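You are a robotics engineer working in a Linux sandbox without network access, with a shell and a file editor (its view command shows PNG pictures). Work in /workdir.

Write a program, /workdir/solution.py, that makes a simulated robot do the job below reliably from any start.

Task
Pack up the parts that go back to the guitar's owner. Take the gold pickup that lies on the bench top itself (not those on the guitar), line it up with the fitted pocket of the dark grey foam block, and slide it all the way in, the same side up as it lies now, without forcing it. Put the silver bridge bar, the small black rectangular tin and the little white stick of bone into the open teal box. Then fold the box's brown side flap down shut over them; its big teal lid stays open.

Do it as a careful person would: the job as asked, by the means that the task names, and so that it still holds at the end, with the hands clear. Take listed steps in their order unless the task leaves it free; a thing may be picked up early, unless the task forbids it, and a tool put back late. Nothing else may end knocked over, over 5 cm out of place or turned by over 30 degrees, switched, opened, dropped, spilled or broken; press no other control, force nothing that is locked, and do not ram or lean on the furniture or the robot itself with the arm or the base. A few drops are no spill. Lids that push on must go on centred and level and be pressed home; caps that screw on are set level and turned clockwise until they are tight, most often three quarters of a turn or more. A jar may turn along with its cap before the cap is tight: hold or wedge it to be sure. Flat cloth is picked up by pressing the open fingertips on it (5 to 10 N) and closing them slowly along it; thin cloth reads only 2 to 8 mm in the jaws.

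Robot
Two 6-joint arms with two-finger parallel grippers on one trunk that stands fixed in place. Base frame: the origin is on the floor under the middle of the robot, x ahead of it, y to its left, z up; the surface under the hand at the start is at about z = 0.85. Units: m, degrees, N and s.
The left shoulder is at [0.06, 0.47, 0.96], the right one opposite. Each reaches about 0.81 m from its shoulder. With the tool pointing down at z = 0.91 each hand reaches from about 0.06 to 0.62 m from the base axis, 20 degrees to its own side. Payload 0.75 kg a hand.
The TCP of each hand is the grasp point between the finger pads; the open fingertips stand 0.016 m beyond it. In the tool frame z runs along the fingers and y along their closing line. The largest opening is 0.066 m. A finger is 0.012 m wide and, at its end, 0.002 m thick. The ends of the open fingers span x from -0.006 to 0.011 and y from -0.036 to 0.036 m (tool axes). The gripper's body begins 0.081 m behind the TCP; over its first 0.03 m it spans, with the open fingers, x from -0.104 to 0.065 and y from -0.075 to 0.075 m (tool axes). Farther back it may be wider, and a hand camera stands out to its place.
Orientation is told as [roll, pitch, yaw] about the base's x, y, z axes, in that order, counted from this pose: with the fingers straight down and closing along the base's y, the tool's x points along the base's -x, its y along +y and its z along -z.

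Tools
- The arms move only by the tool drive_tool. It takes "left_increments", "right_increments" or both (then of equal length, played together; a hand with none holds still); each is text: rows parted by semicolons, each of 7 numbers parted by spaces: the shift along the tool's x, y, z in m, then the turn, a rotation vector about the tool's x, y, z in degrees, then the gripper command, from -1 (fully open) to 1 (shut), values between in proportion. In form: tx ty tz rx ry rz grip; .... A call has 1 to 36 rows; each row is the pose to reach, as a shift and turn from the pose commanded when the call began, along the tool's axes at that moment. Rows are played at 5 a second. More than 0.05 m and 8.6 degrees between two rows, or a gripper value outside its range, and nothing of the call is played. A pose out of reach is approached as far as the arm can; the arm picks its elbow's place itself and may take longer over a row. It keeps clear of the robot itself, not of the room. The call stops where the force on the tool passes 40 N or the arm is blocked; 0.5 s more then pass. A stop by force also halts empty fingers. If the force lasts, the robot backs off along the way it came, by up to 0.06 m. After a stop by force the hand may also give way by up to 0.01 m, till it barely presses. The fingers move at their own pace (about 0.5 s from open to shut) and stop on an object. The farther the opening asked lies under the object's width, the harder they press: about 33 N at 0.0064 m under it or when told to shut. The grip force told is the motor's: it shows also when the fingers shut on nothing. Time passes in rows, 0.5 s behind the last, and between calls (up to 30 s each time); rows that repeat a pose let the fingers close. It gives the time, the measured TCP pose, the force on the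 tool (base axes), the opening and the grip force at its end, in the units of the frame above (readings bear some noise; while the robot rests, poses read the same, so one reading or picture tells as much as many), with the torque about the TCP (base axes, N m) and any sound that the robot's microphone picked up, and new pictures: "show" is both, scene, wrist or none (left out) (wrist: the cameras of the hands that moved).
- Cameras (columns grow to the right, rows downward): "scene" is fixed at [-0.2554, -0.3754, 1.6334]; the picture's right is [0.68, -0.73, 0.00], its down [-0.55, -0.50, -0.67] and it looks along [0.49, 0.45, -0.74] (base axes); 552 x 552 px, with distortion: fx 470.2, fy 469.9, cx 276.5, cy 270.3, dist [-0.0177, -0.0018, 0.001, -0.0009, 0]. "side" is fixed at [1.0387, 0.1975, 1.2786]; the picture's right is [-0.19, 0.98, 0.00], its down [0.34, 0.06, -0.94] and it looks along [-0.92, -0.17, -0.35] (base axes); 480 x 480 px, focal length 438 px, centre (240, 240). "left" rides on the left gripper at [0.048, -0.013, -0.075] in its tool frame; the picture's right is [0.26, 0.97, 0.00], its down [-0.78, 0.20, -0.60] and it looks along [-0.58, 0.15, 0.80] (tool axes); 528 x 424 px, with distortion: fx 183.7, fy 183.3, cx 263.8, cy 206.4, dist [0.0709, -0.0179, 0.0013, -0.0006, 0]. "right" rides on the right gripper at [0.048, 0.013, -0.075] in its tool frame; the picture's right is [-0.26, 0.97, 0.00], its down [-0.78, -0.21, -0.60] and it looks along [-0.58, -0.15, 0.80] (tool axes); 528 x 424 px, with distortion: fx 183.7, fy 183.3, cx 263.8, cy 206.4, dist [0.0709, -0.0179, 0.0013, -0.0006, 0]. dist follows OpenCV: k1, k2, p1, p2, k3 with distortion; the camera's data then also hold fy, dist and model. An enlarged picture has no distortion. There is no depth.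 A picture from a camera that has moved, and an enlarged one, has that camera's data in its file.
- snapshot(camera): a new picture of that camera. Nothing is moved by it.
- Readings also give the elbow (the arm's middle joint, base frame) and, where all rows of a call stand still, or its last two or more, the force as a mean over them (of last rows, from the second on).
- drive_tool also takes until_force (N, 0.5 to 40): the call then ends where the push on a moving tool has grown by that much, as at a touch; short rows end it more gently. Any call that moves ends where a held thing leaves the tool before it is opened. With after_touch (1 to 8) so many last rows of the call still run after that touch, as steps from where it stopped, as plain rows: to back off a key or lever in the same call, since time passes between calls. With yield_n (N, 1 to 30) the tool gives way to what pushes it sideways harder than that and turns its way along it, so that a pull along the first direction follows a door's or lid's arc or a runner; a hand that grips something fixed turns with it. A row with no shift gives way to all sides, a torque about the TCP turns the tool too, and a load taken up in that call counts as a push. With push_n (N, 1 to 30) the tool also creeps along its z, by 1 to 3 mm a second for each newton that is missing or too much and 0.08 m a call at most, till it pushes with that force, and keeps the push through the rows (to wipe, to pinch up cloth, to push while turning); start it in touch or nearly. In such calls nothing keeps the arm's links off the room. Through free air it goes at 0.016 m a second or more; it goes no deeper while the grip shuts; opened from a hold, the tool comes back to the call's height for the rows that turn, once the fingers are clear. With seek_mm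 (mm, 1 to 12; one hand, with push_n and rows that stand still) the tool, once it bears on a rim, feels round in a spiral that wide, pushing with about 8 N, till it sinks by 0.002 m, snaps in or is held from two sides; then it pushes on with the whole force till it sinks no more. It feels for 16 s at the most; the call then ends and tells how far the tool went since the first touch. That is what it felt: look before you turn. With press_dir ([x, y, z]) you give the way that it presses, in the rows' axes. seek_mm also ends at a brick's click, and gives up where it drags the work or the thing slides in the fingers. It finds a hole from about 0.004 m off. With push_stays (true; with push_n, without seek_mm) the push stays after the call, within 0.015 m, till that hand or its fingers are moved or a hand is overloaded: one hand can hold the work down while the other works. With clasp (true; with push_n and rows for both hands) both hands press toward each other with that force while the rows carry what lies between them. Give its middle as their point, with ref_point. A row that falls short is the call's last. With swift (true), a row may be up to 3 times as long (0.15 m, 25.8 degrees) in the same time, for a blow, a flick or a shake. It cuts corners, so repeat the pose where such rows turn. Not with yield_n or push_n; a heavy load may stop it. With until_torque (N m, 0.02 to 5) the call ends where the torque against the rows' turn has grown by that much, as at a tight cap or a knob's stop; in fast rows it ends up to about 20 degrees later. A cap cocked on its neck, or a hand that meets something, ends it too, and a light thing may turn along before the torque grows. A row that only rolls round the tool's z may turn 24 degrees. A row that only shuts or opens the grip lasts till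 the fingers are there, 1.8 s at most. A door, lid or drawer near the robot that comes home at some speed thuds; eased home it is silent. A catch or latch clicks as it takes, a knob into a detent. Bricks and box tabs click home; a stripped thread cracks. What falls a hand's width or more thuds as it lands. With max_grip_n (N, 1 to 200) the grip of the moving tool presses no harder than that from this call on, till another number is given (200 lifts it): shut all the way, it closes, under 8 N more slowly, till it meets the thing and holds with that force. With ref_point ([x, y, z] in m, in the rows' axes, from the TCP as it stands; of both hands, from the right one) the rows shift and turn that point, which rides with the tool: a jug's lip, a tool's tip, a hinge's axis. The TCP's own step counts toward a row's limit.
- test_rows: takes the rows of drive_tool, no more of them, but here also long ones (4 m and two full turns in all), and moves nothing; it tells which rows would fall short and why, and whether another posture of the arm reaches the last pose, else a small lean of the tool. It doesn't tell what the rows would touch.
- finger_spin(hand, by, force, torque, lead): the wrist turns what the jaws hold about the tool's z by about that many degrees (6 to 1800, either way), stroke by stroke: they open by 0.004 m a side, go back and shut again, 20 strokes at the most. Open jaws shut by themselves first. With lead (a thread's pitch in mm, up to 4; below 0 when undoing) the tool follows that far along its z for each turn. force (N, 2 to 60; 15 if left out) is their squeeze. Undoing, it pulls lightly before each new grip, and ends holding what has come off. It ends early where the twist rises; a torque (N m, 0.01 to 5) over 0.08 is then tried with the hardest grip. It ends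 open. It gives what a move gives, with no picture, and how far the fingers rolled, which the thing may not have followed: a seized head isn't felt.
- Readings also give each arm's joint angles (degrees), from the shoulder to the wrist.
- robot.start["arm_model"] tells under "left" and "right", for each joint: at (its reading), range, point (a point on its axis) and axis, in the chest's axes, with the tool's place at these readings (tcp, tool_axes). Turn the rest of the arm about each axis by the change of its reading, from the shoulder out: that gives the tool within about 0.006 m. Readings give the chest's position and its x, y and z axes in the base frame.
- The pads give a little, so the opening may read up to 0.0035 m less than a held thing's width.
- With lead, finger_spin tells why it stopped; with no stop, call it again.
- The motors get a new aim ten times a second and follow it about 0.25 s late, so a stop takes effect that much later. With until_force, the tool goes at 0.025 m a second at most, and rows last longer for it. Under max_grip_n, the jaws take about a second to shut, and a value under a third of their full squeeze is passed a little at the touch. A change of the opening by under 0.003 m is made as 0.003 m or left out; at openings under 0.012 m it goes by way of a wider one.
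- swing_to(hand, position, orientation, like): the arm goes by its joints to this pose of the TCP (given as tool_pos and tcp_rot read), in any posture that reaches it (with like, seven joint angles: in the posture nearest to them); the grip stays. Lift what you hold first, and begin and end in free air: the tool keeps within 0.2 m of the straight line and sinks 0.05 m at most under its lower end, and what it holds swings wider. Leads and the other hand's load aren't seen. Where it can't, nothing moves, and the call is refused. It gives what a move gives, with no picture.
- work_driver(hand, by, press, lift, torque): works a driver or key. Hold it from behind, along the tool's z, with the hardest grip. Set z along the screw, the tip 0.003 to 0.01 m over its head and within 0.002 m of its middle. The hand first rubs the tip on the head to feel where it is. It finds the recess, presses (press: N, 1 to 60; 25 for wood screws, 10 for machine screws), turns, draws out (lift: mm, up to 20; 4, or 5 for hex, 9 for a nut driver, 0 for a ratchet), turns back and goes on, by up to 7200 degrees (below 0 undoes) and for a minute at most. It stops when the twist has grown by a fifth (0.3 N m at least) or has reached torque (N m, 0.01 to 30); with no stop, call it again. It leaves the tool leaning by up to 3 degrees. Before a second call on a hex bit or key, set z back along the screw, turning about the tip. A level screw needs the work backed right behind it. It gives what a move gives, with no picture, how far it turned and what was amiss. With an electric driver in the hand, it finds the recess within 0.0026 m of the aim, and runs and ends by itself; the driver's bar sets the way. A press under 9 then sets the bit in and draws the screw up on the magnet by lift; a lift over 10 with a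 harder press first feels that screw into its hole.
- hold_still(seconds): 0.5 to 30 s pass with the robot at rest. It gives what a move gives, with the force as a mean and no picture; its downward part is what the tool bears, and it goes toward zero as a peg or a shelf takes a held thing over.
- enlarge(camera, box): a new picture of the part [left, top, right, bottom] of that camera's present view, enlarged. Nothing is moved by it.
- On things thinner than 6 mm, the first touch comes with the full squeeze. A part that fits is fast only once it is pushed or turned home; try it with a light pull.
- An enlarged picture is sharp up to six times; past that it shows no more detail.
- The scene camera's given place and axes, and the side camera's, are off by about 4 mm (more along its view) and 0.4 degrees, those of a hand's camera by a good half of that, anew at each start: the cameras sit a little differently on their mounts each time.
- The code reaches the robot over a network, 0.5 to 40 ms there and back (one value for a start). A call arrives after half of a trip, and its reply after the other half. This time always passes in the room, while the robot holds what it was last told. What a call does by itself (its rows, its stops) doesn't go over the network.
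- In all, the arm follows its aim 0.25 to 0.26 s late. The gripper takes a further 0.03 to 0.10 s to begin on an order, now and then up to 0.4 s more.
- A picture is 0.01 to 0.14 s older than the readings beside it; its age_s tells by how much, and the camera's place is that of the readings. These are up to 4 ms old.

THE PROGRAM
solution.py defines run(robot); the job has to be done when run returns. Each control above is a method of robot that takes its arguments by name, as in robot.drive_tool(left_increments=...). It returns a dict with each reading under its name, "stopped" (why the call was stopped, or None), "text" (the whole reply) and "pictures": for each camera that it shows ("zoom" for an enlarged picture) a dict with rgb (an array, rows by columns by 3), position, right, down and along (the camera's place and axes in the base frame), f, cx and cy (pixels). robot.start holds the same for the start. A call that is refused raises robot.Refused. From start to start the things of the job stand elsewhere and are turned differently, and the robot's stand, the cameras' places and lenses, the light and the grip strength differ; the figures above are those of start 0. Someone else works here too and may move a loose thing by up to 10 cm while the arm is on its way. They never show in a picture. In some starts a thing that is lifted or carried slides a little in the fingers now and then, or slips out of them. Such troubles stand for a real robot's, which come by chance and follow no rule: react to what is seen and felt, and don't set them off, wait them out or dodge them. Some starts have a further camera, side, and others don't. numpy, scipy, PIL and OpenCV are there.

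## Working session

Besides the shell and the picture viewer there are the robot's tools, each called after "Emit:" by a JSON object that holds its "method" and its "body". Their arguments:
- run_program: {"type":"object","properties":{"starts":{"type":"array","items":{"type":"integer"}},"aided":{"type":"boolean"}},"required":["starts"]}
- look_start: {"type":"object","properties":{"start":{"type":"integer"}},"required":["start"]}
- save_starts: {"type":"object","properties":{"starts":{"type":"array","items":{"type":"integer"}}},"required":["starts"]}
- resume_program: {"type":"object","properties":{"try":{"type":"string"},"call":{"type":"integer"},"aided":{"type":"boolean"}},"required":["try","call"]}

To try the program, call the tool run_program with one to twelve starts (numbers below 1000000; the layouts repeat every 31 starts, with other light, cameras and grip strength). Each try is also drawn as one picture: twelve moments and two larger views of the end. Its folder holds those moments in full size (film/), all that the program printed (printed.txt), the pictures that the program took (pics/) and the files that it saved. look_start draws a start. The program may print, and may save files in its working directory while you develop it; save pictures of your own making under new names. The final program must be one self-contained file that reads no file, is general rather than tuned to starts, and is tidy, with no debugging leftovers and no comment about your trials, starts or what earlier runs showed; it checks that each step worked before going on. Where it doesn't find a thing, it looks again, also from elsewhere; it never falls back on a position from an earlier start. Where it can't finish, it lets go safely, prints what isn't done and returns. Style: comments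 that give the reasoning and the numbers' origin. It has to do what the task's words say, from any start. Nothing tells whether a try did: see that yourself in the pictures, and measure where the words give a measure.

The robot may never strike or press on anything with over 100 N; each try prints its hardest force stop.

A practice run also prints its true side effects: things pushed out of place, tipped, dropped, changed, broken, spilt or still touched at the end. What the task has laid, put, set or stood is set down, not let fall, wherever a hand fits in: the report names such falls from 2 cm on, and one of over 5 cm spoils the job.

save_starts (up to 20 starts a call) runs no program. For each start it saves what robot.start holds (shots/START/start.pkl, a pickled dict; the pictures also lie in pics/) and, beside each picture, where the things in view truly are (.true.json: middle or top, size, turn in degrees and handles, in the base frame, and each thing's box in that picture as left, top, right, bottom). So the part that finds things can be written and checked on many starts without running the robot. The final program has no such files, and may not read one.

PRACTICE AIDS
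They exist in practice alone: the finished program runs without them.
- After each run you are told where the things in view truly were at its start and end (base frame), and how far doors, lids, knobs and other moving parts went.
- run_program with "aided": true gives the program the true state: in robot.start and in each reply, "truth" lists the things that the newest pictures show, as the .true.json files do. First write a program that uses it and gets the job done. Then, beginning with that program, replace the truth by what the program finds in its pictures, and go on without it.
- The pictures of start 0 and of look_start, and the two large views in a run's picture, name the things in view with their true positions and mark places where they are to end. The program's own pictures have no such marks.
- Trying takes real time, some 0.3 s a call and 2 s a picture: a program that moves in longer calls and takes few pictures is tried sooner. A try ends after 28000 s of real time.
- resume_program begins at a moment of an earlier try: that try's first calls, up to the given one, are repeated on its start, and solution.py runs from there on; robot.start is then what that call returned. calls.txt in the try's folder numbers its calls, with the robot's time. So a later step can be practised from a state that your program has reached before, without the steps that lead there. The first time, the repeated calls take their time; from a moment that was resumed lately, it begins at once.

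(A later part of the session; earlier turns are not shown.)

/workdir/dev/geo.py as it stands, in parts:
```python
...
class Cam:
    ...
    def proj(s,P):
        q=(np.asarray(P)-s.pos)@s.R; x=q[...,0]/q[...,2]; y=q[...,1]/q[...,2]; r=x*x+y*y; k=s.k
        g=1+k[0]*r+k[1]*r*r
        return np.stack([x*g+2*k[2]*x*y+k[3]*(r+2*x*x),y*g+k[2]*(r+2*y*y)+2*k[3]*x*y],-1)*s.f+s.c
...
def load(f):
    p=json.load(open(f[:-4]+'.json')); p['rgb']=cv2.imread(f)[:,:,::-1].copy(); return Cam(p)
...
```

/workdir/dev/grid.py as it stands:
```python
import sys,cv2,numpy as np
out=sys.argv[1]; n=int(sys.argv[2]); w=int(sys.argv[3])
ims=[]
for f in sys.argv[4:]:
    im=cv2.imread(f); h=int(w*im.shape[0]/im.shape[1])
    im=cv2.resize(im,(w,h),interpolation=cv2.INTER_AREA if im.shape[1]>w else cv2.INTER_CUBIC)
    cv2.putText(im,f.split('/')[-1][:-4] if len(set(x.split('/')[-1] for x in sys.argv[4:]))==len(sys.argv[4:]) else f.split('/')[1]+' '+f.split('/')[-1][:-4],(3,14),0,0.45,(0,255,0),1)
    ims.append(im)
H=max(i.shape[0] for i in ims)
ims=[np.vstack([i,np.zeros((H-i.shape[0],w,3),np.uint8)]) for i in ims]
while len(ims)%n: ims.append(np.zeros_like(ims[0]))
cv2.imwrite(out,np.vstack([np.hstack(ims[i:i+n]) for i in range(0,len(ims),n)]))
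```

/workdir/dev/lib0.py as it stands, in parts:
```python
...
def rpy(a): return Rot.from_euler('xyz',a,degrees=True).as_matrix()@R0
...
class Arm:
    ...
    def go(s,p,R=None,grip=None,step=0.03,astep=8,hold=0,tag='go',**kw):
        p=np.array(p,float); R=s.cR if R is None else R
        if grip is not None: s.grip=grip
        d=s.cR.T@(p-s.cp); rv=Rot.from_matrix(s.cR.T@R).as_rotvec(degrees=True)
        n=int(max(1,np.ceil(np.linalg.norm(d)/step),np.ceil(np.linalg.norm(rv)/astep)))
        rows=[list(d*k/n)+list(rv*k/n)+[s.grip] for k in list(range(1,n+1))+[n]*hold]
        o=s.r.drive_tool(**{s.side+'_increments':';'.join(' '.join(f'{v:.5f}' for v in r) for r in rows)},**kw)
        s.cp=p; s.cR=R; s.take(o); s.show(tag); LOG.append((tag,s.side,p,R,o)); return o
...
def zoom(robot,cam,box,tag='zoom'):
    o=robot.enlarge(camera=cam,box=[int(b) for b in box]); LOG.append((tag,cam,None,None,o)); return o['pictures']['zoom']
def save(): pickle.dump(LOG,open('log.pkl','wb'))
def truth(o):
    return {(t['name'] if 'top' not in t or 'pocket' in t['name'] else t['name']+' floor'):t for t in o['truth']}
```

View /workdir/tmp/a.png

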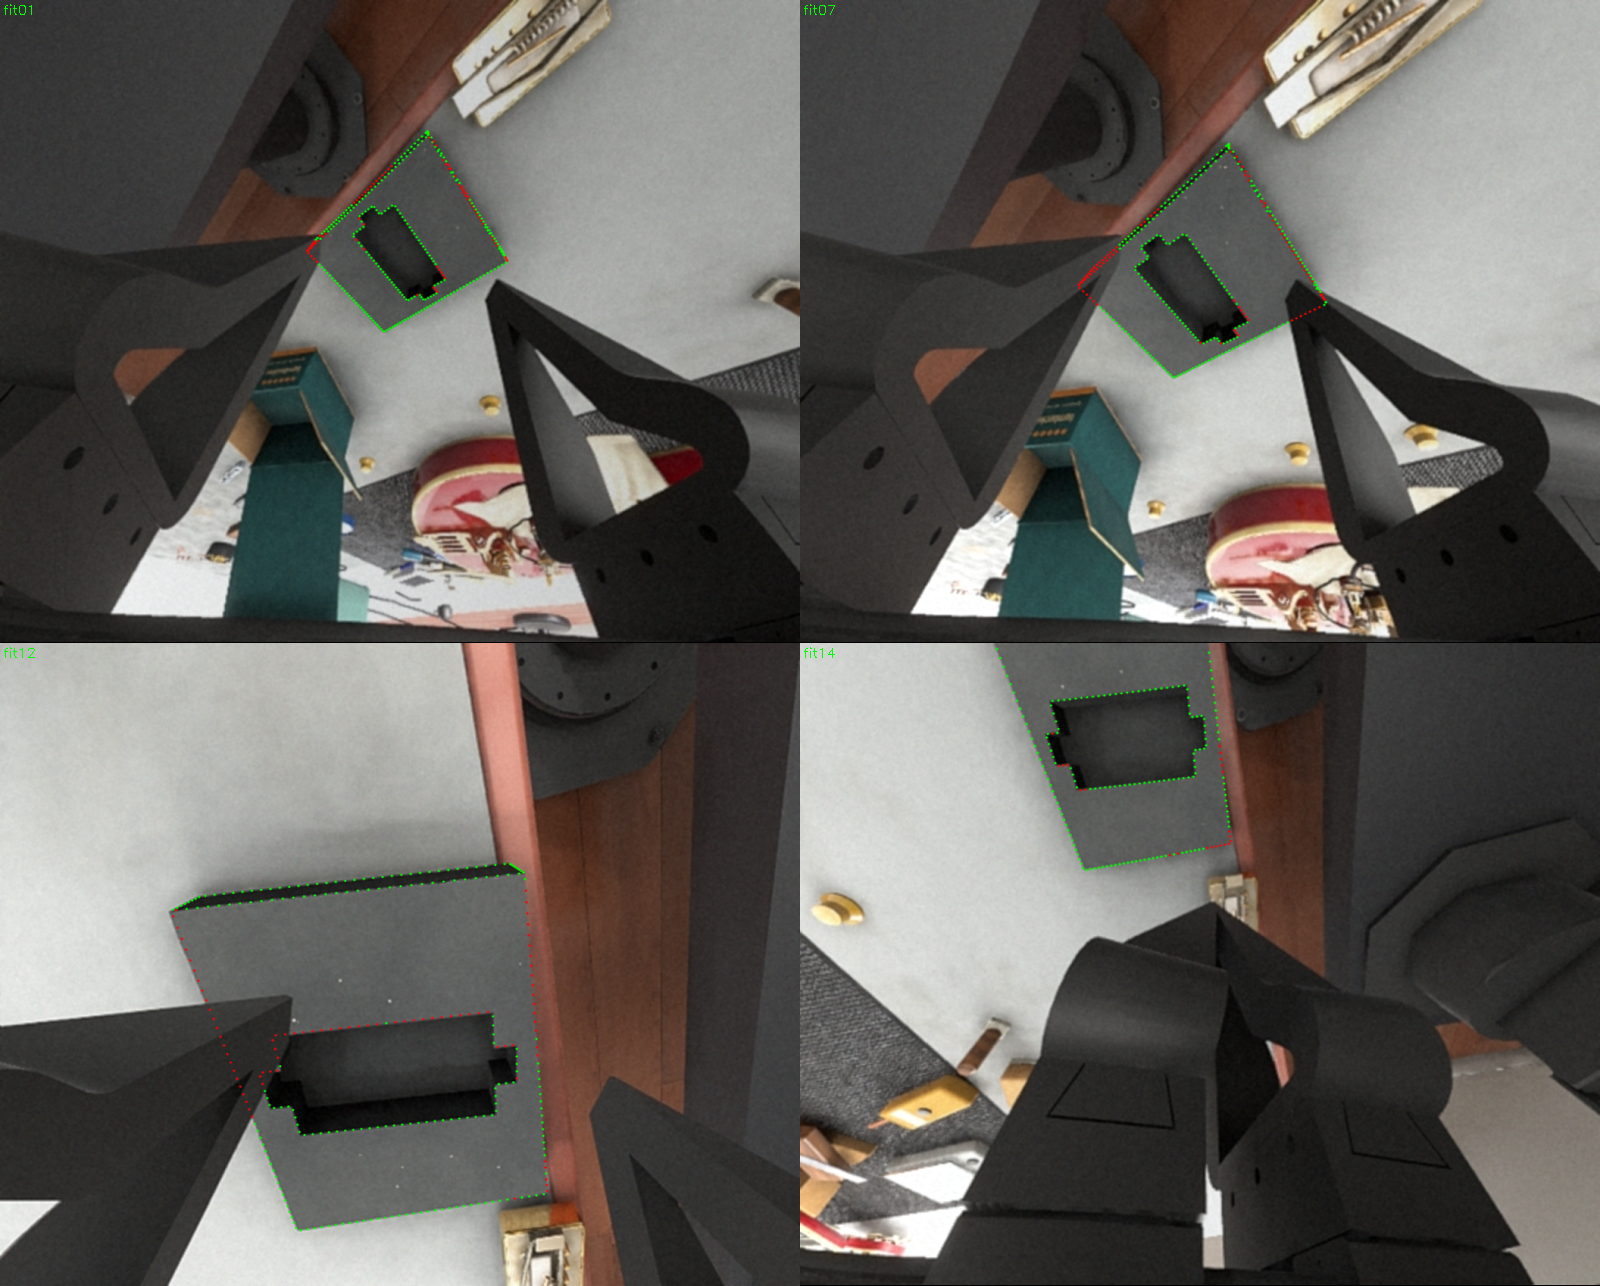

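```bash
cd /workdir; cat >> dev/lib0.py <<'E'
def pix(p,P):
    c=np.array(P)-p['position']; z=c@p['along']; x=(c@p['right'])/z; y=(c@p['down'])/z; r=x*x+y*y; k=p.get('dist',[0,0]); g=1+k[0]*r+k[1]*r*r
    return np.stack([p['cx']+p['f']*x*g,p['cy']+p['f']*y*g],-1)
def zoom_on(robot,cam,pic,c,half,tag):
    C=np.array([[c[0]+a*half[0],c[1]+b*half[1],c[2]+d*half[2]] for a in(-1,1) for b in (-1,1) for d in (-1,1)])
    uv=pix(pic,C); H,W=pic['rgb'].shape[:2]; lo=np.maximum(uv.min(0),0); hi=np.minimum(uv.max(0),[W,H])
    return zoom(robot,cam,[lo[0],lo[1],hi[0],hi[1]],tag)
E
cat > dev/e2.py <<'E'
def run(robot):
    T=truth(robot.start); L=Arm(robot,'left')
    fo=np.array(T['foam tray']['centre']); pu=np.array(T['new neck pickup']['centre']); py=T['new neck pickup']['yaw']
    try:
        L.go([pu[0],pu[1],1.07],rpy([0,0,0]))
        for yaw in (-150,-105,-60,-15,30,75,120):
            R=rpy([0,0,yaw])
            for back in (0.03,):
                p=np.array([pu[0],pu[1],0.93])+R[:,0]*back
                o=L.go(p,R,show='wrist',tag='pu')
                zoom_on(robot,'left',o['pictures']['left'],pu+[-.003,.0,0],[.042,.042,.012],'puz')
        L.go(L.cp+[0,0,.06])
        for yaw in (120,75,30,-15,-60,-105,-150):
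            R=rpy([0,0,yaw])
            p=np.array([fo[0],fo[1],0.99])+R[:,0]*(-0.025)
            o=L.go(p,R,show='wrist',tag='fo')
            zoom_on(robot,'left',o['pictures']['left'],fo,[.075,.075,.012],'foz')
        L.go([0.42,0.36,0.93],rpy([0,0,0]))
        for g in (-1,-0.5,0,0.5,1):
            L.go(L.cp,grip=g,show='wrist',hold=3,tag='fing')
            zoom(robot,'left',[180,110,360,255],'fingz')
    finally: save()
E
cat dev/lib0.py dev/e2.py > solution.py
```

```text
(no output)
```

Emit:
{"method": "run_program", "body": {"starts": [26], "aided": true}}

```text
start 26: the program ran to its end; ended at 44 s after 41 calls; force stops 0; side effects: none; picture: runs/005_start26/film.png
truly, at the start (base frame, m): new neck pickup middle [0.408, 0.362, 0.865], turned -57.0 degrees; foam tray pocket top [0.274, 0.154, 0.854], turned 136.0 degrees; nickel guitar bridge middle [0.295, -0.311, 0.857], turned 168.0 degrees; pickup box top [0.321, -0.127, 0.853], turned -166.0 degrees; pick tin middle [0.408, -0.271, 0.854], turned -157.0 degrees; bone nut blank middle [0.305, -0.37, 0.854], turned 63.0 degrees; box flap middle [0.401, -0.107, 0.932], turned to 126.0 degrees (shut 0.0, open 170.0); box lid middle [0.345, -0.227, 0.974], turned to 118.2 degrees (shut 0.0, open 175.0); pick tin lid middle [0.408, -0.271, 0.86], turned to -0.0 degrees (shut 0.0, open 120.0); guitar pick middle [0.496, -0.3, 0.851], turned -80.0 degrees; guitar pick middle [0.496, -0.371, 0.851], turned 40.0 degrees; foam tray middle [0.272, 0.151, 0.862], turned 136.0 degrees; pickup box middle [0.321, -0.127, 0.878], turned -166.0 degrees; alcohol pad dish middle [0.615, -0.34, 0.858], turned -90.0 degrees; guitar pick middle [0.592, -0.43, 0.853], turned 110.0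 degrees; gold control knob middle [0.498, 0.122, 0.857], turned -90.0 degrees
truly, at the end (base frame, m): new neck pickup middle [0.408, 0.362, 0.865], turned -57.0 degrees; foam tray pocket top [0.274, 0.154, 0.854], turned 136.0 degrees; nickel guitar bridge middle [0.295, -0.311, 0.857], turned 168.0 degrees; pickup box top [0.321, -0.127, 0.853], turned -166.0 degrees; pick tin middle [0.408, -0.271, 0.854], turned -157.0 degrees; bone nut blank middle [0.305, -0.37, 0.854], turned 63.0 degrees; box flap middle [0.401, -0.107, 0.932], turned to 126.0 degrees (shut 0.0, open 170.0); felt oil dauber middle [0.51, 0.38, 0.877], turned -55.0 degrees; box lid middle [0.345, -0.227, 0.974], turned to 118.2 degrees (shut 0.0, open 175.0); felt polishing block middle [0.525, 0.465, 0.864], turned -114.0 degrees; gold control knob middle [0.535, 0.23, 0.857], turned -90.0 degrees; pick tin lid middle [0.408, -0.271, 0.86], turned to -0.0 degrees (shut 0.0, open 120.0); gold control knob middle [0.52, 0.16, 0.857], turned -90.0 degrees; guitar pick middle [0.496, -0.3, 0.851], turned -80.0 degrees; guitar pick middle [0.496, -0.371, 0.851], turned 40.0 degrees; oil pad tin middle [0.53, 0.56, 0.856], turned -90.0 degrees
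truly, parts that move: box flap turns from 0 (shut) to 170 (open) degrees: 126 at the start, 126 to 126 on the way, 126 at the end; box lid turns from 0 (shut) to 175 (open) degrees: 118.2 at the start, 118.2 to 118.2 on the way, 118.2 at the end; pick tin lid turns from 0 (shut) to 120 (open) degrees: -0 at the start, -0 to -0 on the way, -0 at the end; meter key slides from 0 (shut) to 2 (open) mm: -0 at the start, -0 to -0 on the way, -0 at the end
] F [-0.5  0.9 -9.3] w 0.0659 0.1 q [20.0, 7.2, 0.0, 96.6, 1.2, 77.5, 139.4] None
fo             t=21.1 cmd [0.2595 0.1727 0.99  ] [  0.   0. 120.] err mm [ 0.3  4.7 -1.1] deg [-0.3  0.1 -0. ] F [-5.4  7.7 -7.2] w 0.0659 0.2 q [55.5, 0.6, 0.0, 103.1, 0.3, 76.2, 175.4] None
fo             t=22.9 cmd [0.2785 0.1751 0.99  ] [ 0.  0. 75.] err mm [-2.8  1.6  2.7] deg [-0.7 -0.1  0.2] F [-9.3 11.3 -5. ] w 0.0659 0.1 q [53.5, 1.9, 0.0, 100.8, 0.3, 76.8, 128.5] None
fo             t=24.6 cmd [0.2937 0.1635 0.99  ] [ 0.  0. 30.] err mm [-2.6  1.9  3.2] deg [-0.8 -0.4  0.1] F [-10.4  12.   -5.6] w 0.0659 0.0 q [52.7, 5.0, 0.0, 96.6, 0.2, 77.5, 82.8] None
fo             t=26.4 cmd [0.2961 0.1445 0.99  ] [  0.   0. -15.] err mm [-0.   3.3  3.1] deg [-0.6 -0.2  0.5] F [-9.  13.5 -5.5] w 0.0659 0.0 q [53.7, 8.4, 0.0, 92.2, 0.2, 78.8, 39.1] None
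fo             t=28.2 cmd [0.2845 0.1293 0.99  ] [  0.   0. -60.] err mm [0.4 3.9 2.8] deg [-0.3 -0.2  0.4] F [-6.6 12.4 -4.4] w 0.0659 0.1 q [56.2, 9.5, 0.0, 90.7, 0.1, 79.4, -3.4] None
fo             t=30.0 cmd [0.2655 0.1269 0.99  ] [   0.    0. -105.] err mm [ 2.  -0.2 -4.3] deg [0.2 0.1 0.5] F [  8.  -13.    2.7] w 0.0659 0.1 q [58.9, 9.5, 0.0, 92.1, -0.1, 78.7, -45.7] None
fo             t=31.8 cmd [0.2503 0.1385 0.99  ] [   0.    0. -150.] err mm [ 1.1 -0.7 -3.5] deg [0.6 0.2 0.7] F [  9.1 -14.8   3.7] w 0.0659 0.1 q [60.1, 6.4, 0.0, 96.2, -0.1, 78.0, -89.2] None
go             t=36.1 cmd [0.42 0.36 0.93] [0. 0. 0.] err mm [-3.9 -1.8  0.4] deg [-1.   0.2 -0.6] F [-13.7   4.1  -1. ] w 0.0659 0.0 q [16.9, 7.4, 0.0, 106.1, 1.1, 66.4, 15.8] None
fing           t=37.5 cmd [0.42 0.36 0.93] [0. 0. 0.] err mm [-2.7 -1.5  0.2] deg [-0.9  0.1 -0.1] F [-12.7   3.6  -0.8] w 0.0659 0.1 q [16.9, 7.6, 0.0, 105.9, 0.9, 66.4, 16.3] None
fing           t=39.0 cmd [0.42 0.36 0.93] [0. 0. 0.] err mm [-2.2 -1.4  0.5] deg [-1.1  0.1 -0.1] F [-10.9   1.7  -0.7] w 0.05 0.0 q [16.7, 7.6, 0.0, 105.8, 1.2, 66.4, 16.0] None
fing           t=40.6 cmd [0.42 0.36 0.93] [0. 0. 0.] err mm [-1.7 -0.9  0.7] deg [-1.   0.  -0.2] F [-7.6  2.6  0. ] w 0.033 0.0 q [16.7, 7.7, 0.0, 105.7, 1.1, 66.4, 16.0] None
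fing           t=42.1 cmd [0.42 0.36 0.93] [0. 0. 0.] err mm [-1.2 -1.3  0. ] deg [-0.9  0.2 -0.2] F [-13.2   3.2  -2.5] w 0.016 0.0 q [16.7, 7.9, 0.0, 105.5, 1.1, 66.6, 16.0] None
fing           t=43.7 cmd [0.42 0.36 0.93] [0. 0. 0.] err mm [-1.2 -1.8 -0.1] deg [-1.1  0.3 -0.2] F [-2.3 -0.3  1.1] w 0.0 21.6 q [16.7, 7.9, 0.0, 105.5, 1.3, 66.6, 16.0] None
```

```bash
cd /workdir; ls runs/005_start26/pics/*zoom.png | wc -l; F=($(ls runs/005_start26/pics/*zoom.png)); python3 dev/grid.py tmp/a.png 3 640 ${F[@]:0:7} ${F[@]:16:1} ${F[@]:18:1}
```

```text
19
```

View /workdir/tmp/a.png

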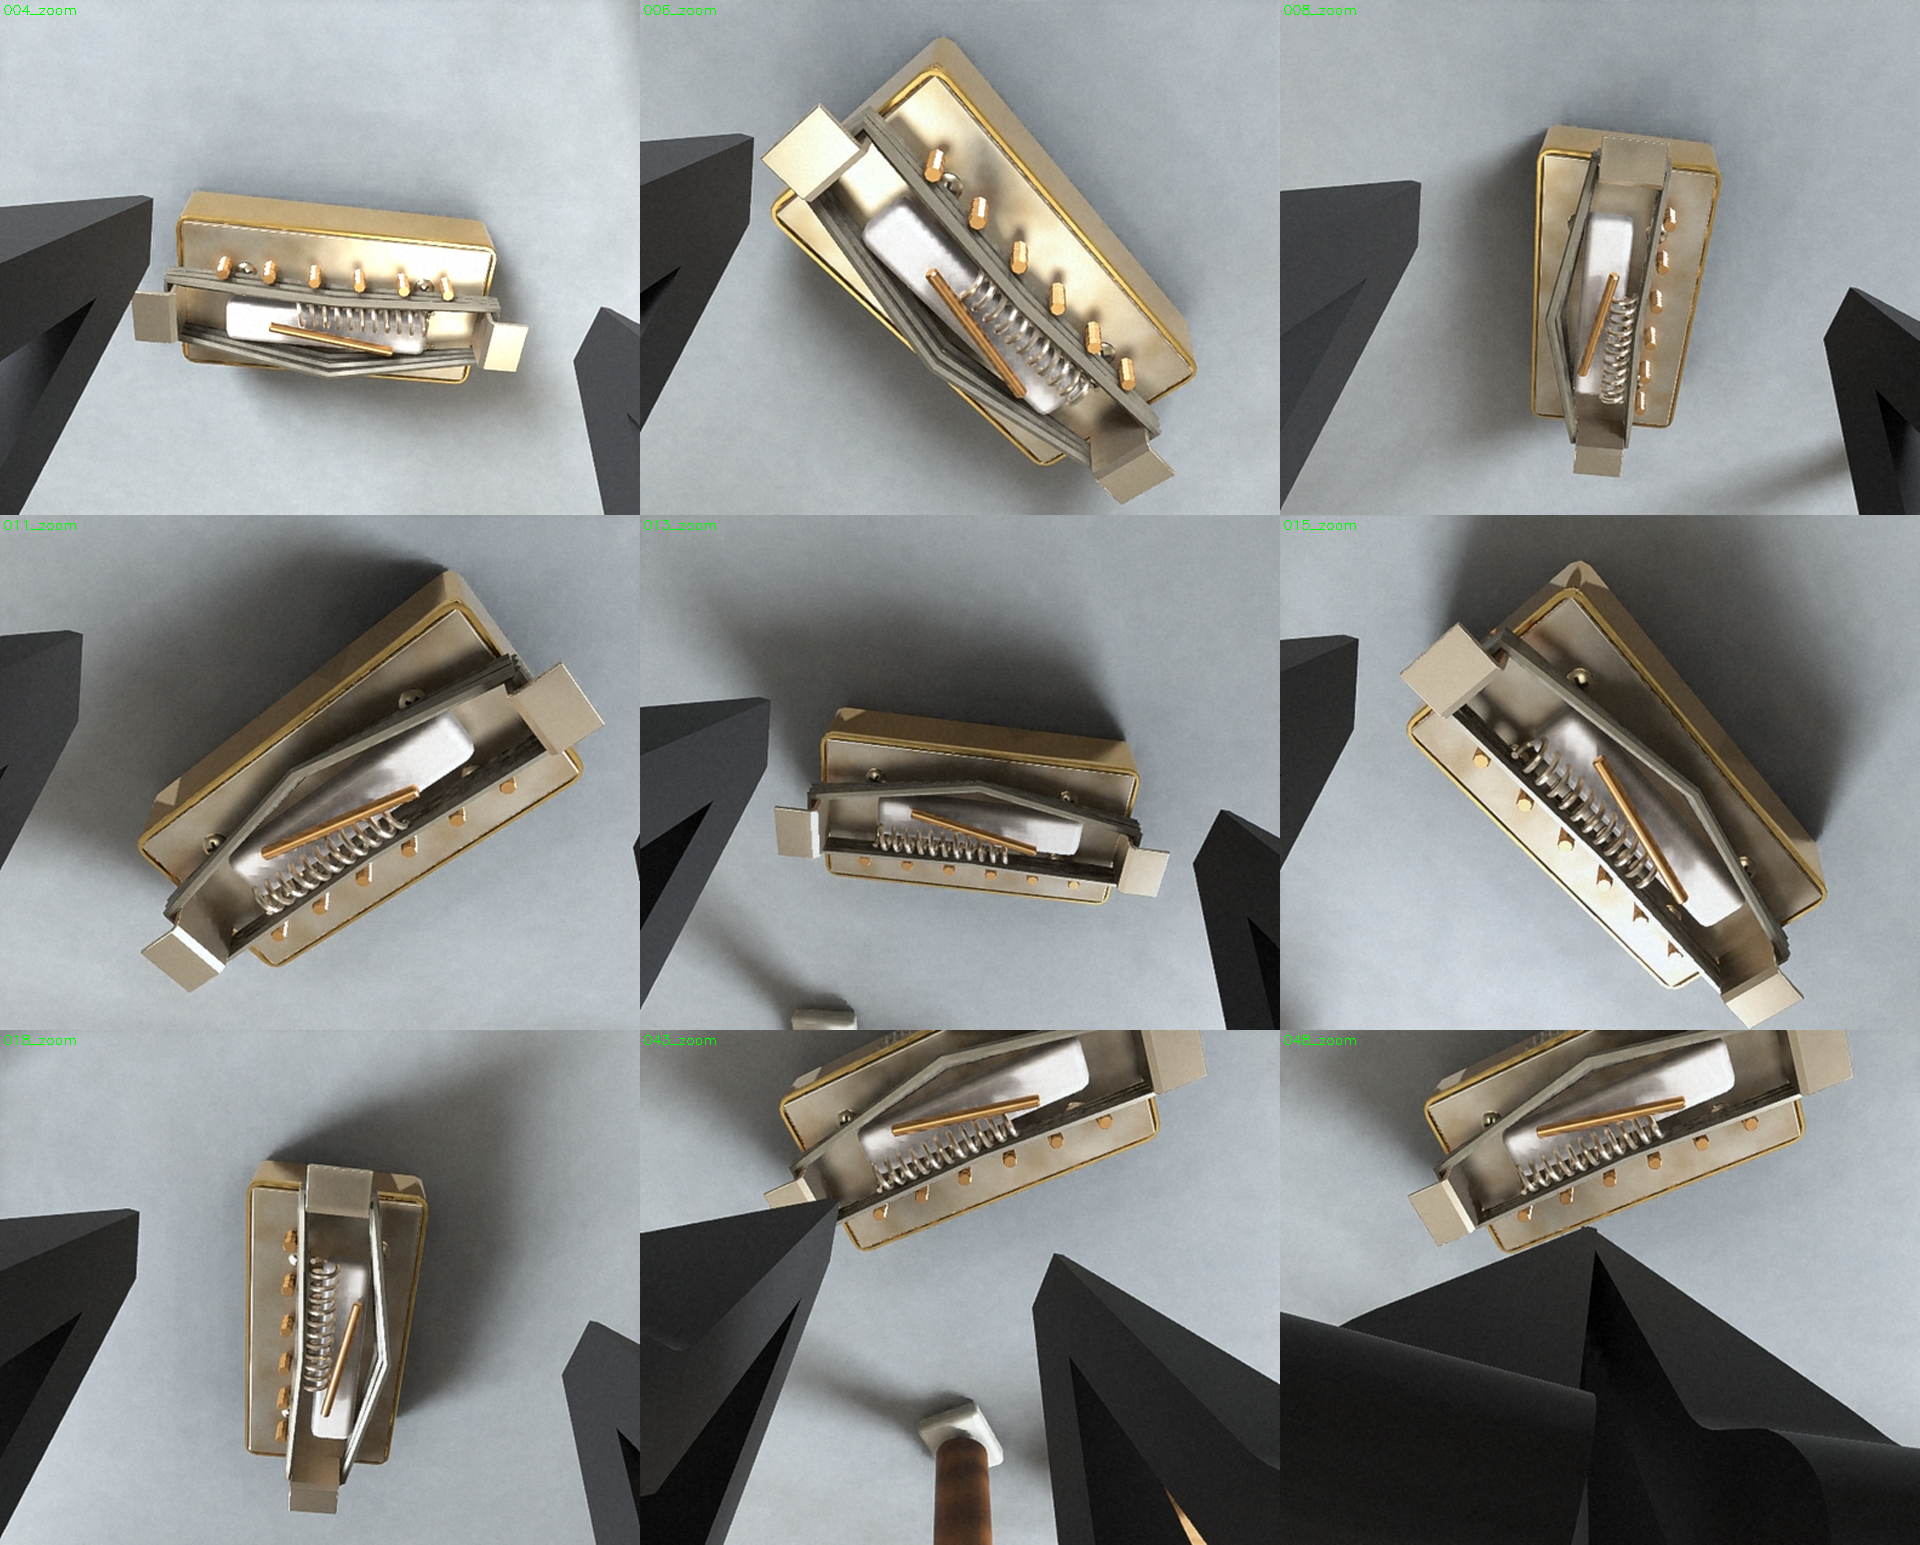

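```bash
cd /workdir; cat > dev/kin.py <<'E'
import numpy as np, pickle
from scipy.spatial.transform import Rotation as Rot
R0=np.diag([-1.,1,-1])
def rpy(a): return Rot.from_euler('xyz',a,degrees=True).as_matrix()@R0
class Kin:
    def __init__(s,start,side):
        m=start['arm_model'][side]; J=[0,1,3,4,5,6]; ch=np.array(start['chest position'])
        s.at=np.radians(m['at'])[J]; s.pt=np.array(m['point'])[J]+ch; s.ax=np.array(m['axis'])[J]; s.ax/=np.linalg.norm(s.ax,axis=1)[:,None]
        s.tcp=np.array(m['tcp'])+ch; s.R=Rot.from_matrix(np.array(m['tool_axes']).T).as_matrix()
    def fk(s,q):
        R=np.eye(3); t=np.zeros(3); A=[];P=[]
        for a,p,d in zip(s.ax,s.pt,q-s.at):
            A.append(R@a);P.append(R@p+t); Q=Rot.from_rotvec(a*d).as_matrix(); t=R@(p-Q@p)+t; R=R@Q
        p=R@s.tcp+t; A=np.array(A)
        return p,R@s.R,np.vstack([np.cross(A,p-np.array(P)).T,A.T])
    def ik(s,p,R,q):
        q=q.copy()
        for _ in range(12):
            p1,R1,J=s.fk(q); q+=np.linalg.solve(J,np.r_[p-p1,Rot.from_matrix(R@R1.T).as_rotvec()])
        return q
E
cat > dev/t3.py <<'E'
from kin import *
import sys
np.set_printoptions(suppress=True,linewidth=200,precision=2)
st=pickle.load(open(f'shots/{sys.argv[2]}/start.pkl','rb')); K=Kin(st,'left')
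log=pickle.load(open(sys.argv[1]+'/log.pkl','rb')); qp=None
for tag,side,p,Rc,o in log:
    if p is None: continue
    q0=np.radians(o['left_joint angles'])[[0,1,3,4,5,6]]
    qc=K.ik(p,Rc,q0); qm=K.ik(np.array(o['left_tool_pos']),rpy(o['left_tcp_rot']),q0)
    if qp is not None: print(f'{tag:6s} dcmd',' '.join(f'{v:6.2f}' for v in np.degrees(qc-qp)),' | cmd-meas',' '.join(f'{v:5.2f}' for v in np.degrees(qc-qm)),' | ',' '.join(f'{v:5.2f}' for v in np.degrees(qm-q0)))
    qp=qc
E
python3 dev/t3.py runs/004_start8 8 | awk 'NR<=12 || NR%2==0' | cut -c1-105; python3 dev/t3.py runs/005_start26 26 | cut -c1-145
```

```text
view   dcmd  19.45   6.26   6.94   0.01 -13.21  19.44  | cmd-meas  0.55  1.09  0.14 -0.36 -0.04  0.63  | 
view   dcmd  -7.03  -1.52   1.65  -0.05  -0.12 -67.02  | cmd-meas  0.03 -0.38  0.35 -0.46  0.07  0.13  | 
view   dcmd  -4.10   5.92  -6.67  -0.03   0.71 -64.09  | cmd-meas  0.05  0.71 -0.59 -0.39  0.10  0.03  | 
view   dcmd   4.10  -5.92   6.67   0.03  -0.71  64.09  | cmd-meas  0.32 -0.99  0.31 -0.42  0.09  0.61  | 
view   dcmd   7.03   1.52  -1.65   0.05   0.12  67.02  | cmd-meas  0.34  0.43 -0.50 -0.36  0.13  0.52  | 
view   dcmd   1.59   7.12  -8.29   0.01   1.13  61.59  | cmd-meas  0.47  0.79 -0.43 -0.40  0.06  0.75  | 
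view   dcmd  -1.59  -4.29  15.11  -0.01 -10.78 -61.60  | cmd-meas -0.17 -1.04  0.49 -0.24 -0.37 -0.38  | 
view   dcmd  -7.03  -1.48   1.69  -0.05  -0.21 -67.01  | cmd-meas -0.14 -0.91  0.27 -0.41 -0.04 -0.18  | 
view   dcmd  -4.10   5.72  -6.79  -0.03   1.03 -64.09  | cmd-meas -0.23  0.84 -0.72 -0.40  0.22 -0.29  | 
view   dcmd   4.10  -5.72   6.79   0.03  -1.03  64.09  | cmd-meas  0.54 -0.93  0.25 -0.53  0.04  1.14  | 
view   dcmd   7.03   1.48  -1.69   0.05   0.21  67.01  | cmd-meas  0.50  0.42 -0.66 -0.46  0.09  0.77  | 
view   dcmd   1.59   6.86  -8.40   0.01   1.49  61.59  | cmd-meas  0.27  0.95 -0.61 -0.32  0.05  0.88  | 
step0  dcmd  -0.12   0.12  -0.16   0.00   0.03  -0.12  | cmd-meas  0.01  0.70 -0.35 -0.24 -0.07  0.09  | 
step0  dcmd  -0.11   0.12  -0.16   0.00   0.04  -0.11  | cmd-meas -0.24  0.73 -0.43 -0.24 -0.02 -0.15  | 
step0  dcmd  -0.11   0.12  -0.16   0.00   0.04  -0.11  | cmd-meas -0.07  0.75 -0.36 -0.25 -0.11  0.02  | 
step0  dcmd  -0.11   0.12  -0.16   0.00   0.04  -0.11  | cmd-meas -0.10  0.73 -0.34 -0.22 -0.02 -0.03  | 
step0  dcmd   0.11  -0.12   0.16  -0.00  -0.04   0.11  | cmd-meas  0.13  0.43  0.10 -0.22 -0.15  0.20  | 
step0  dcmd   0.11  -0.12   0.16  -0.00  -0.04   0.11  | cmd-meas  0.22  0.17  0.39 -0.22 -0.19  0.29  | 
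step0  dcmd   0.12  -0.12   0.16  -0.00  -0.04   0.11  | cmd-meas  0.26 -0.10  0.57 -0.28 -0.29  0.25  | 
step0  dcmd   0.12  -0.12   0.15  -0.00  -0.03   0.12  | cmd-meas  0.24 -0.32  0.58 -0.23 -0.29  0.22  | 
step1  dcmd  -0.11  -0.13   0.17   0.00  -0.04  -0.11  | cmd-meas -0.02 -0.60  0.51 -0.26 -0.35 -0.03  | 
step1  dcmd  -0.11  -0.13   0.16   0.00  -0.04  -0.11  | cmd-meas -0.11 -0.84  0.50 -0.21 -0.33 -0.04  | 
step1  dcmd  -0.11  -0.13   0.16   0.00  -0.03  -0.11  | cmd-meas -0.19 -1.03  0.58 -0.24 -0.32 -0.10  | 
step1  dcmd  -0.11  -0.13   0.16   0.00  -0.03  -0.11  | cmd-meas -0.13 -1.22  0.45 -0.23 -0.31 -0.05  | 
step1  dcmd   0.11   0.13  -0.16  -0.00   0.03   0.11  | cmd-meas  0.11 -0.94  0.09 -0.23 -0.24  0.19  | 
step1  dcmd   0.11   0.13  -0.16  -0.00   0.04   0.11  | cmd-meas  0.25 -0.71 -0.15 -0.23 -0.23  0.33  | 
step1  dcmd   0.11   0.13  -0.16  -0.00   0.04   0.11  | cmd-meas  0.20 -0.39 -0.38 -0.28 -0.09  0.20  | 
step1  dcmd   0.11   0.13  -0.17  -0.00   0.04   0.11  | cmd-meas  0.28 -0.15 -0.49 -0.22 -0.04  0.26  | 
step2  dcmd  -0.00  -0.07  -0.12  -0.00   0.19   0.00  | cmd-meas  0.22 -0.26 -0.38 -0.22 -0.03  0.19  | 
step2  dcmd  -0.00  -0.06  -0.12  -0.00   0.19   0.00  | cmd-meas  0.17 -0.40 -0.38 -0.22  0.11  0.14  | 
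step2  dcmd  -0.00  -0.06  -0.12  -0.00   0.19   0.00  | cmd-meas  0.20 -0.48 -0.35 -0.25  0.06  0.29  | 
step2  dcmd  -0.00  -0.06  -0.12  -0.00   0.19   0.00  | cmd-meas  0.17 -0.60 -0.44 -0.21  0.05  0.24  | 
step2  dcmd   0.00   0.06   0.12   0.00  -0.19  -0.00  | cmd-meas  0.14 -0.45 -0.12 -0.18 -0.32  0.20  | 
step2  dcmd   0.00   0.06   0.12   0.00  -0.19  -0.00  | cmd-meas  0.17 -0.31  0.19 -0.18 -0.46  0.23  | 
step2  dcmd   0.00   0.06   0.12   0.00  -0.19  -0.00  | cmd-meas  0.12 -0.15  0.33 -0.16 -0.35  0.17  | 
step2  dcmd   0.00   0.07   0.12   0.00  -0.19  -0.00  | cmd-meas  0.18 -0.09  0.42 -0.23 -0.37  0.26  | 
go     dcmd   0.00   0.00  -0.00   0.00  -0.00   0.00  | cmd-meas -0.02 -0.68  0.04 -0.33  0.35  0.26  | 
pu     dcmd  -3.27   8.60  16.24  -0.05 -24.92 -153.25  | cmd-meas  0.21  0.67 -0.13 -1.24  0.15  0.49  |   0.05  0.03 -0.01  0.01  0.06  0.05
pu     dcmd  -1.44  -3.60   4.91  -0.02  -1.27  43.57  | cmd-meas  0.21 -1.57  0.57 -1.15  0.13  1.30  |   0.02 -0.03 -0.00  0.01 -0.00  0.01
pu     dcmd   1.31  -3.70   4.80   0.01  -1.07  46.31  | cmd-meas  0.53 -1.18  0.04 -1.15  0.33  1.04  |   0.01  0.09 -0.08  0.01  0.03 -0.02
pu     dcmd   3.59  -1.48   1.85   0.04  -0.36  48.58  | cmd-meas  0.54 -1.17  0.15 -1.03  0.14  1.19  |  -0.01 -0.01 -0.04 -0.07 -0.03  0.11
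pu     dcmd   3.45   1.78  -2.24   0.04   0.43  48.43  | cmd-meas  0.61  0.85 -0.68 -1.12  0.41  1.28  |  -0.02  0.06 -0.04  0.06  0.03 -0.05
pu     dcmd   1.02   3.80  -4.95   0.01   1.12  46.02  | cmd-meas  0.50  0.46 -0.65 -0.96  0.47  1.29  |   0.01  0.04 -0.03  0.01 -0.01 -0.05
pu     dcmd  -1.67   3.47  -4.74  -0.02   1.25  43.34  | cmd-meas  0.27  0.66 -0.66 -1.20  0.36  1.44  |  -0.03  0.01 -0.06  0.04 -0.05 -0.06
go     dcmd   0.00  -3.33  -7.50  -0.00  10.83   0.01  | cmd-meas  0.27 -0.68 -1.43 -1.21  0.71  0.84  |  -0.03  0.02  0.11  0.04 -0.07 -0.05
fo     dcmd  35.88  -5.30   6.74  -0.03  -1.45  35.89  | cmd-meas  0.59  0.75 -1.14 -0.22  0.57  0.64  |   0.03 -0.11  0.06 -0.07 -0.08  0.04
fo     dcmd  -2.69   1.63  -2.03   0.03   0.41 -47.69  | cmd-meas -0.05  1.03 -0.76 -0.29  0.34 -0.19  |  -0.01 -0.05 -0.05  0.03 -0.04  0.07
fo     dcmd  -0.78   3.39  -4.36   0.01   1.00 -45.78  | cmd-meas -0.02  1.25 -1.01 -0.22  0.64 -0.07  |  -0.03  0.02  0.05  0.07 -0.04 -0.12
fo     dcmd   1.36   3.11  -4.16  -0.02   1.08 -43.63  | cmd-meas  0.37  0.96 -0.71 -0.20  0.29 -0.09  |  -0.05  0.01 -0.01  0.03  0.09 -0.04
fo     dcmd   2.59   1.10  -1.51  -0.03   0.42 -42.41  | cmd-meas  0.36  0.92 -0.72 -0.02  0.20 -0.04  |   0.04  0.05 -0.01 -0.08  0.00 -0.00
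fo     dcmd   2.47  -1.50   2.06  -0.03  -0.57 -42.52  | cmd-meas  0.23 -0.56 -0.08  0.00  0.35 -0.27  |  -0.05  0.03  0.01  0.07 -0.02  0.01
fo     dcmd   1.06  -3.29   4.38  -0.01  -1.12 -43.94  | cmd-meas  0.04 -0.73  0.27  0.09 -0.14 -0.68  |  -0.00  0.01 -0.07 -0.04  0.05 -0.02
go     dcmd -43.15   2.41   8.84   0.06 -11.20 106.83  | cmd-meas  0.10  0.63 -0.79 -1.11  0.24  1.14  |  -0.02  0.05 -0.06  0.02  0.07 -0.01
fing   dcmd  -0.00   0.00  -0.00  -0.00   0.00  -0.00  | cmd-meas  0.13  0.48 -0.62 -0.97  0.30  0.62  |  -0.05  0.00 -0.03  0.09  0.01  0.01
fing   dcmd   0.00  -0.00   0.00   0.00  -0.00   0.00  | cmd-meas  0.27  0.46 -0.53 -1.18  0.28  0.84  |   0.01  0.02 -0.02 -0.00  0.02  0.09
fing   dcmd   0.00   0.00  -0.00  -0.00   0.00   0.00  | cmd-meas  0.30  0.46 -0.48 -1.05  0.31  0.92  |  -0.02 -0.08  0.04 -0.04 -0.00  0.01
fing   dcmd   0.00  -0.00   0.00   0.00  -0.00   0.00  | cmd-meas  0.25  0.17 -0.24 -1.00  0.13  0.84  |   0.04  0.01 -0.01 -0.08 -0.02  0.09
fing   dcmd  -0.00  -0.00   0.00  -0.00   0.00  -0.00  | cmd-meas  0.29  0.11 -0.19 -1.24  0.09  0.98  |  -0.01  0.07 -0.06 -0.04  0.01 -0.05
```

```bash
cd /workdir; cat > dev/t4.py <<'E'
from geo import *
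from kin import rpy
log=pickle.load(open('runs/005_start26/log.pkl','rb'))
ims=[]
for tag,side,p,Rc,o in log:
    if tag=='fing':
        pic=o['pictures']['left']; im=pic['rgb'][:,:,::-1].astype(np.float32)
        im=(255*(im/255)**0.5).astype(np.uint8); im=cv2.resize(im,None,fx=1.8,fy=1.8,interpolation=cv2.INTER_CUBIC)
        for u in range(0,528,50): cv2.line(im,(int(u*1.8),0),(int(u*1.8),10),(0,0,255)); cv2.putText(im,str(u),(int(u*1.8),22),0,.4,(0,0,255))
        R=rpy(o['left_tcp_rot']); t=np.array(o['left_tool_pos']); cam=Cam(pic); w=o['left_width']/2
        print(w,R.T@(cam.pos-t),(R.T@cam.R).T.round(4).tolist())
        for sg in(-1,1):
            for P in [(-.006,0,.016),(.006,0,.016),(.006,.002,.016),(0,0,0)]:
                uv=cam.proj(R@np.array([P[0],sg*(w+P[1]),P[2]])+t); cv2.circle(im,(int(uv[0]*1.8+.4),int(uv[1]*1.8+.4)),2,(0,255,0),-1)
        ims.append(im)
cv2.imwrite('tmp/a.png',np.vstack([np.hstack([ims[0],ims[1]]),np.hstack([ims[2],ims[3]])]))
E
python3 dev/t4.py
```

```text
0.03295 [ 0.0488119  -0.01246658 -0.07512837] [[0.2561, 0.9667, -0.0], [-0.7755, 0.2054, -0.5971], [-0.5771, 0.1529, 0.8022]]
0.025 [ 0.04861243 -0.01242847 -0.07509051] [[0.2551, 0.9669, 0.0002], [-0.7755, 0.2047, -0.5972], [-0.5775, 0.1522, 0.8021]]
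0.0165 [ 0.04866061 -0.01268236 -0.0750901 ] [[0.2561, 0.9667, 0.0005], [-0.7756, 0.2057, -0.5968], [-0.577, 0.1525, 0.8024]]
0.008 [ 0.0488249  -0.012353   -0.07524528] [[0.2559, 0.9667, 0.0008], [-0.7758, 0.2058, -0.5965], [-0.5768, 0.152, 0.8026]]
0.0 [ 0.04905735 -0.01251622 -0.07521775] [[0.2561, 0.9666, 0.0017], [-0.7753, 0.2065, -0.5969], [-0.5773, 0.1515, 0.8023]]
```

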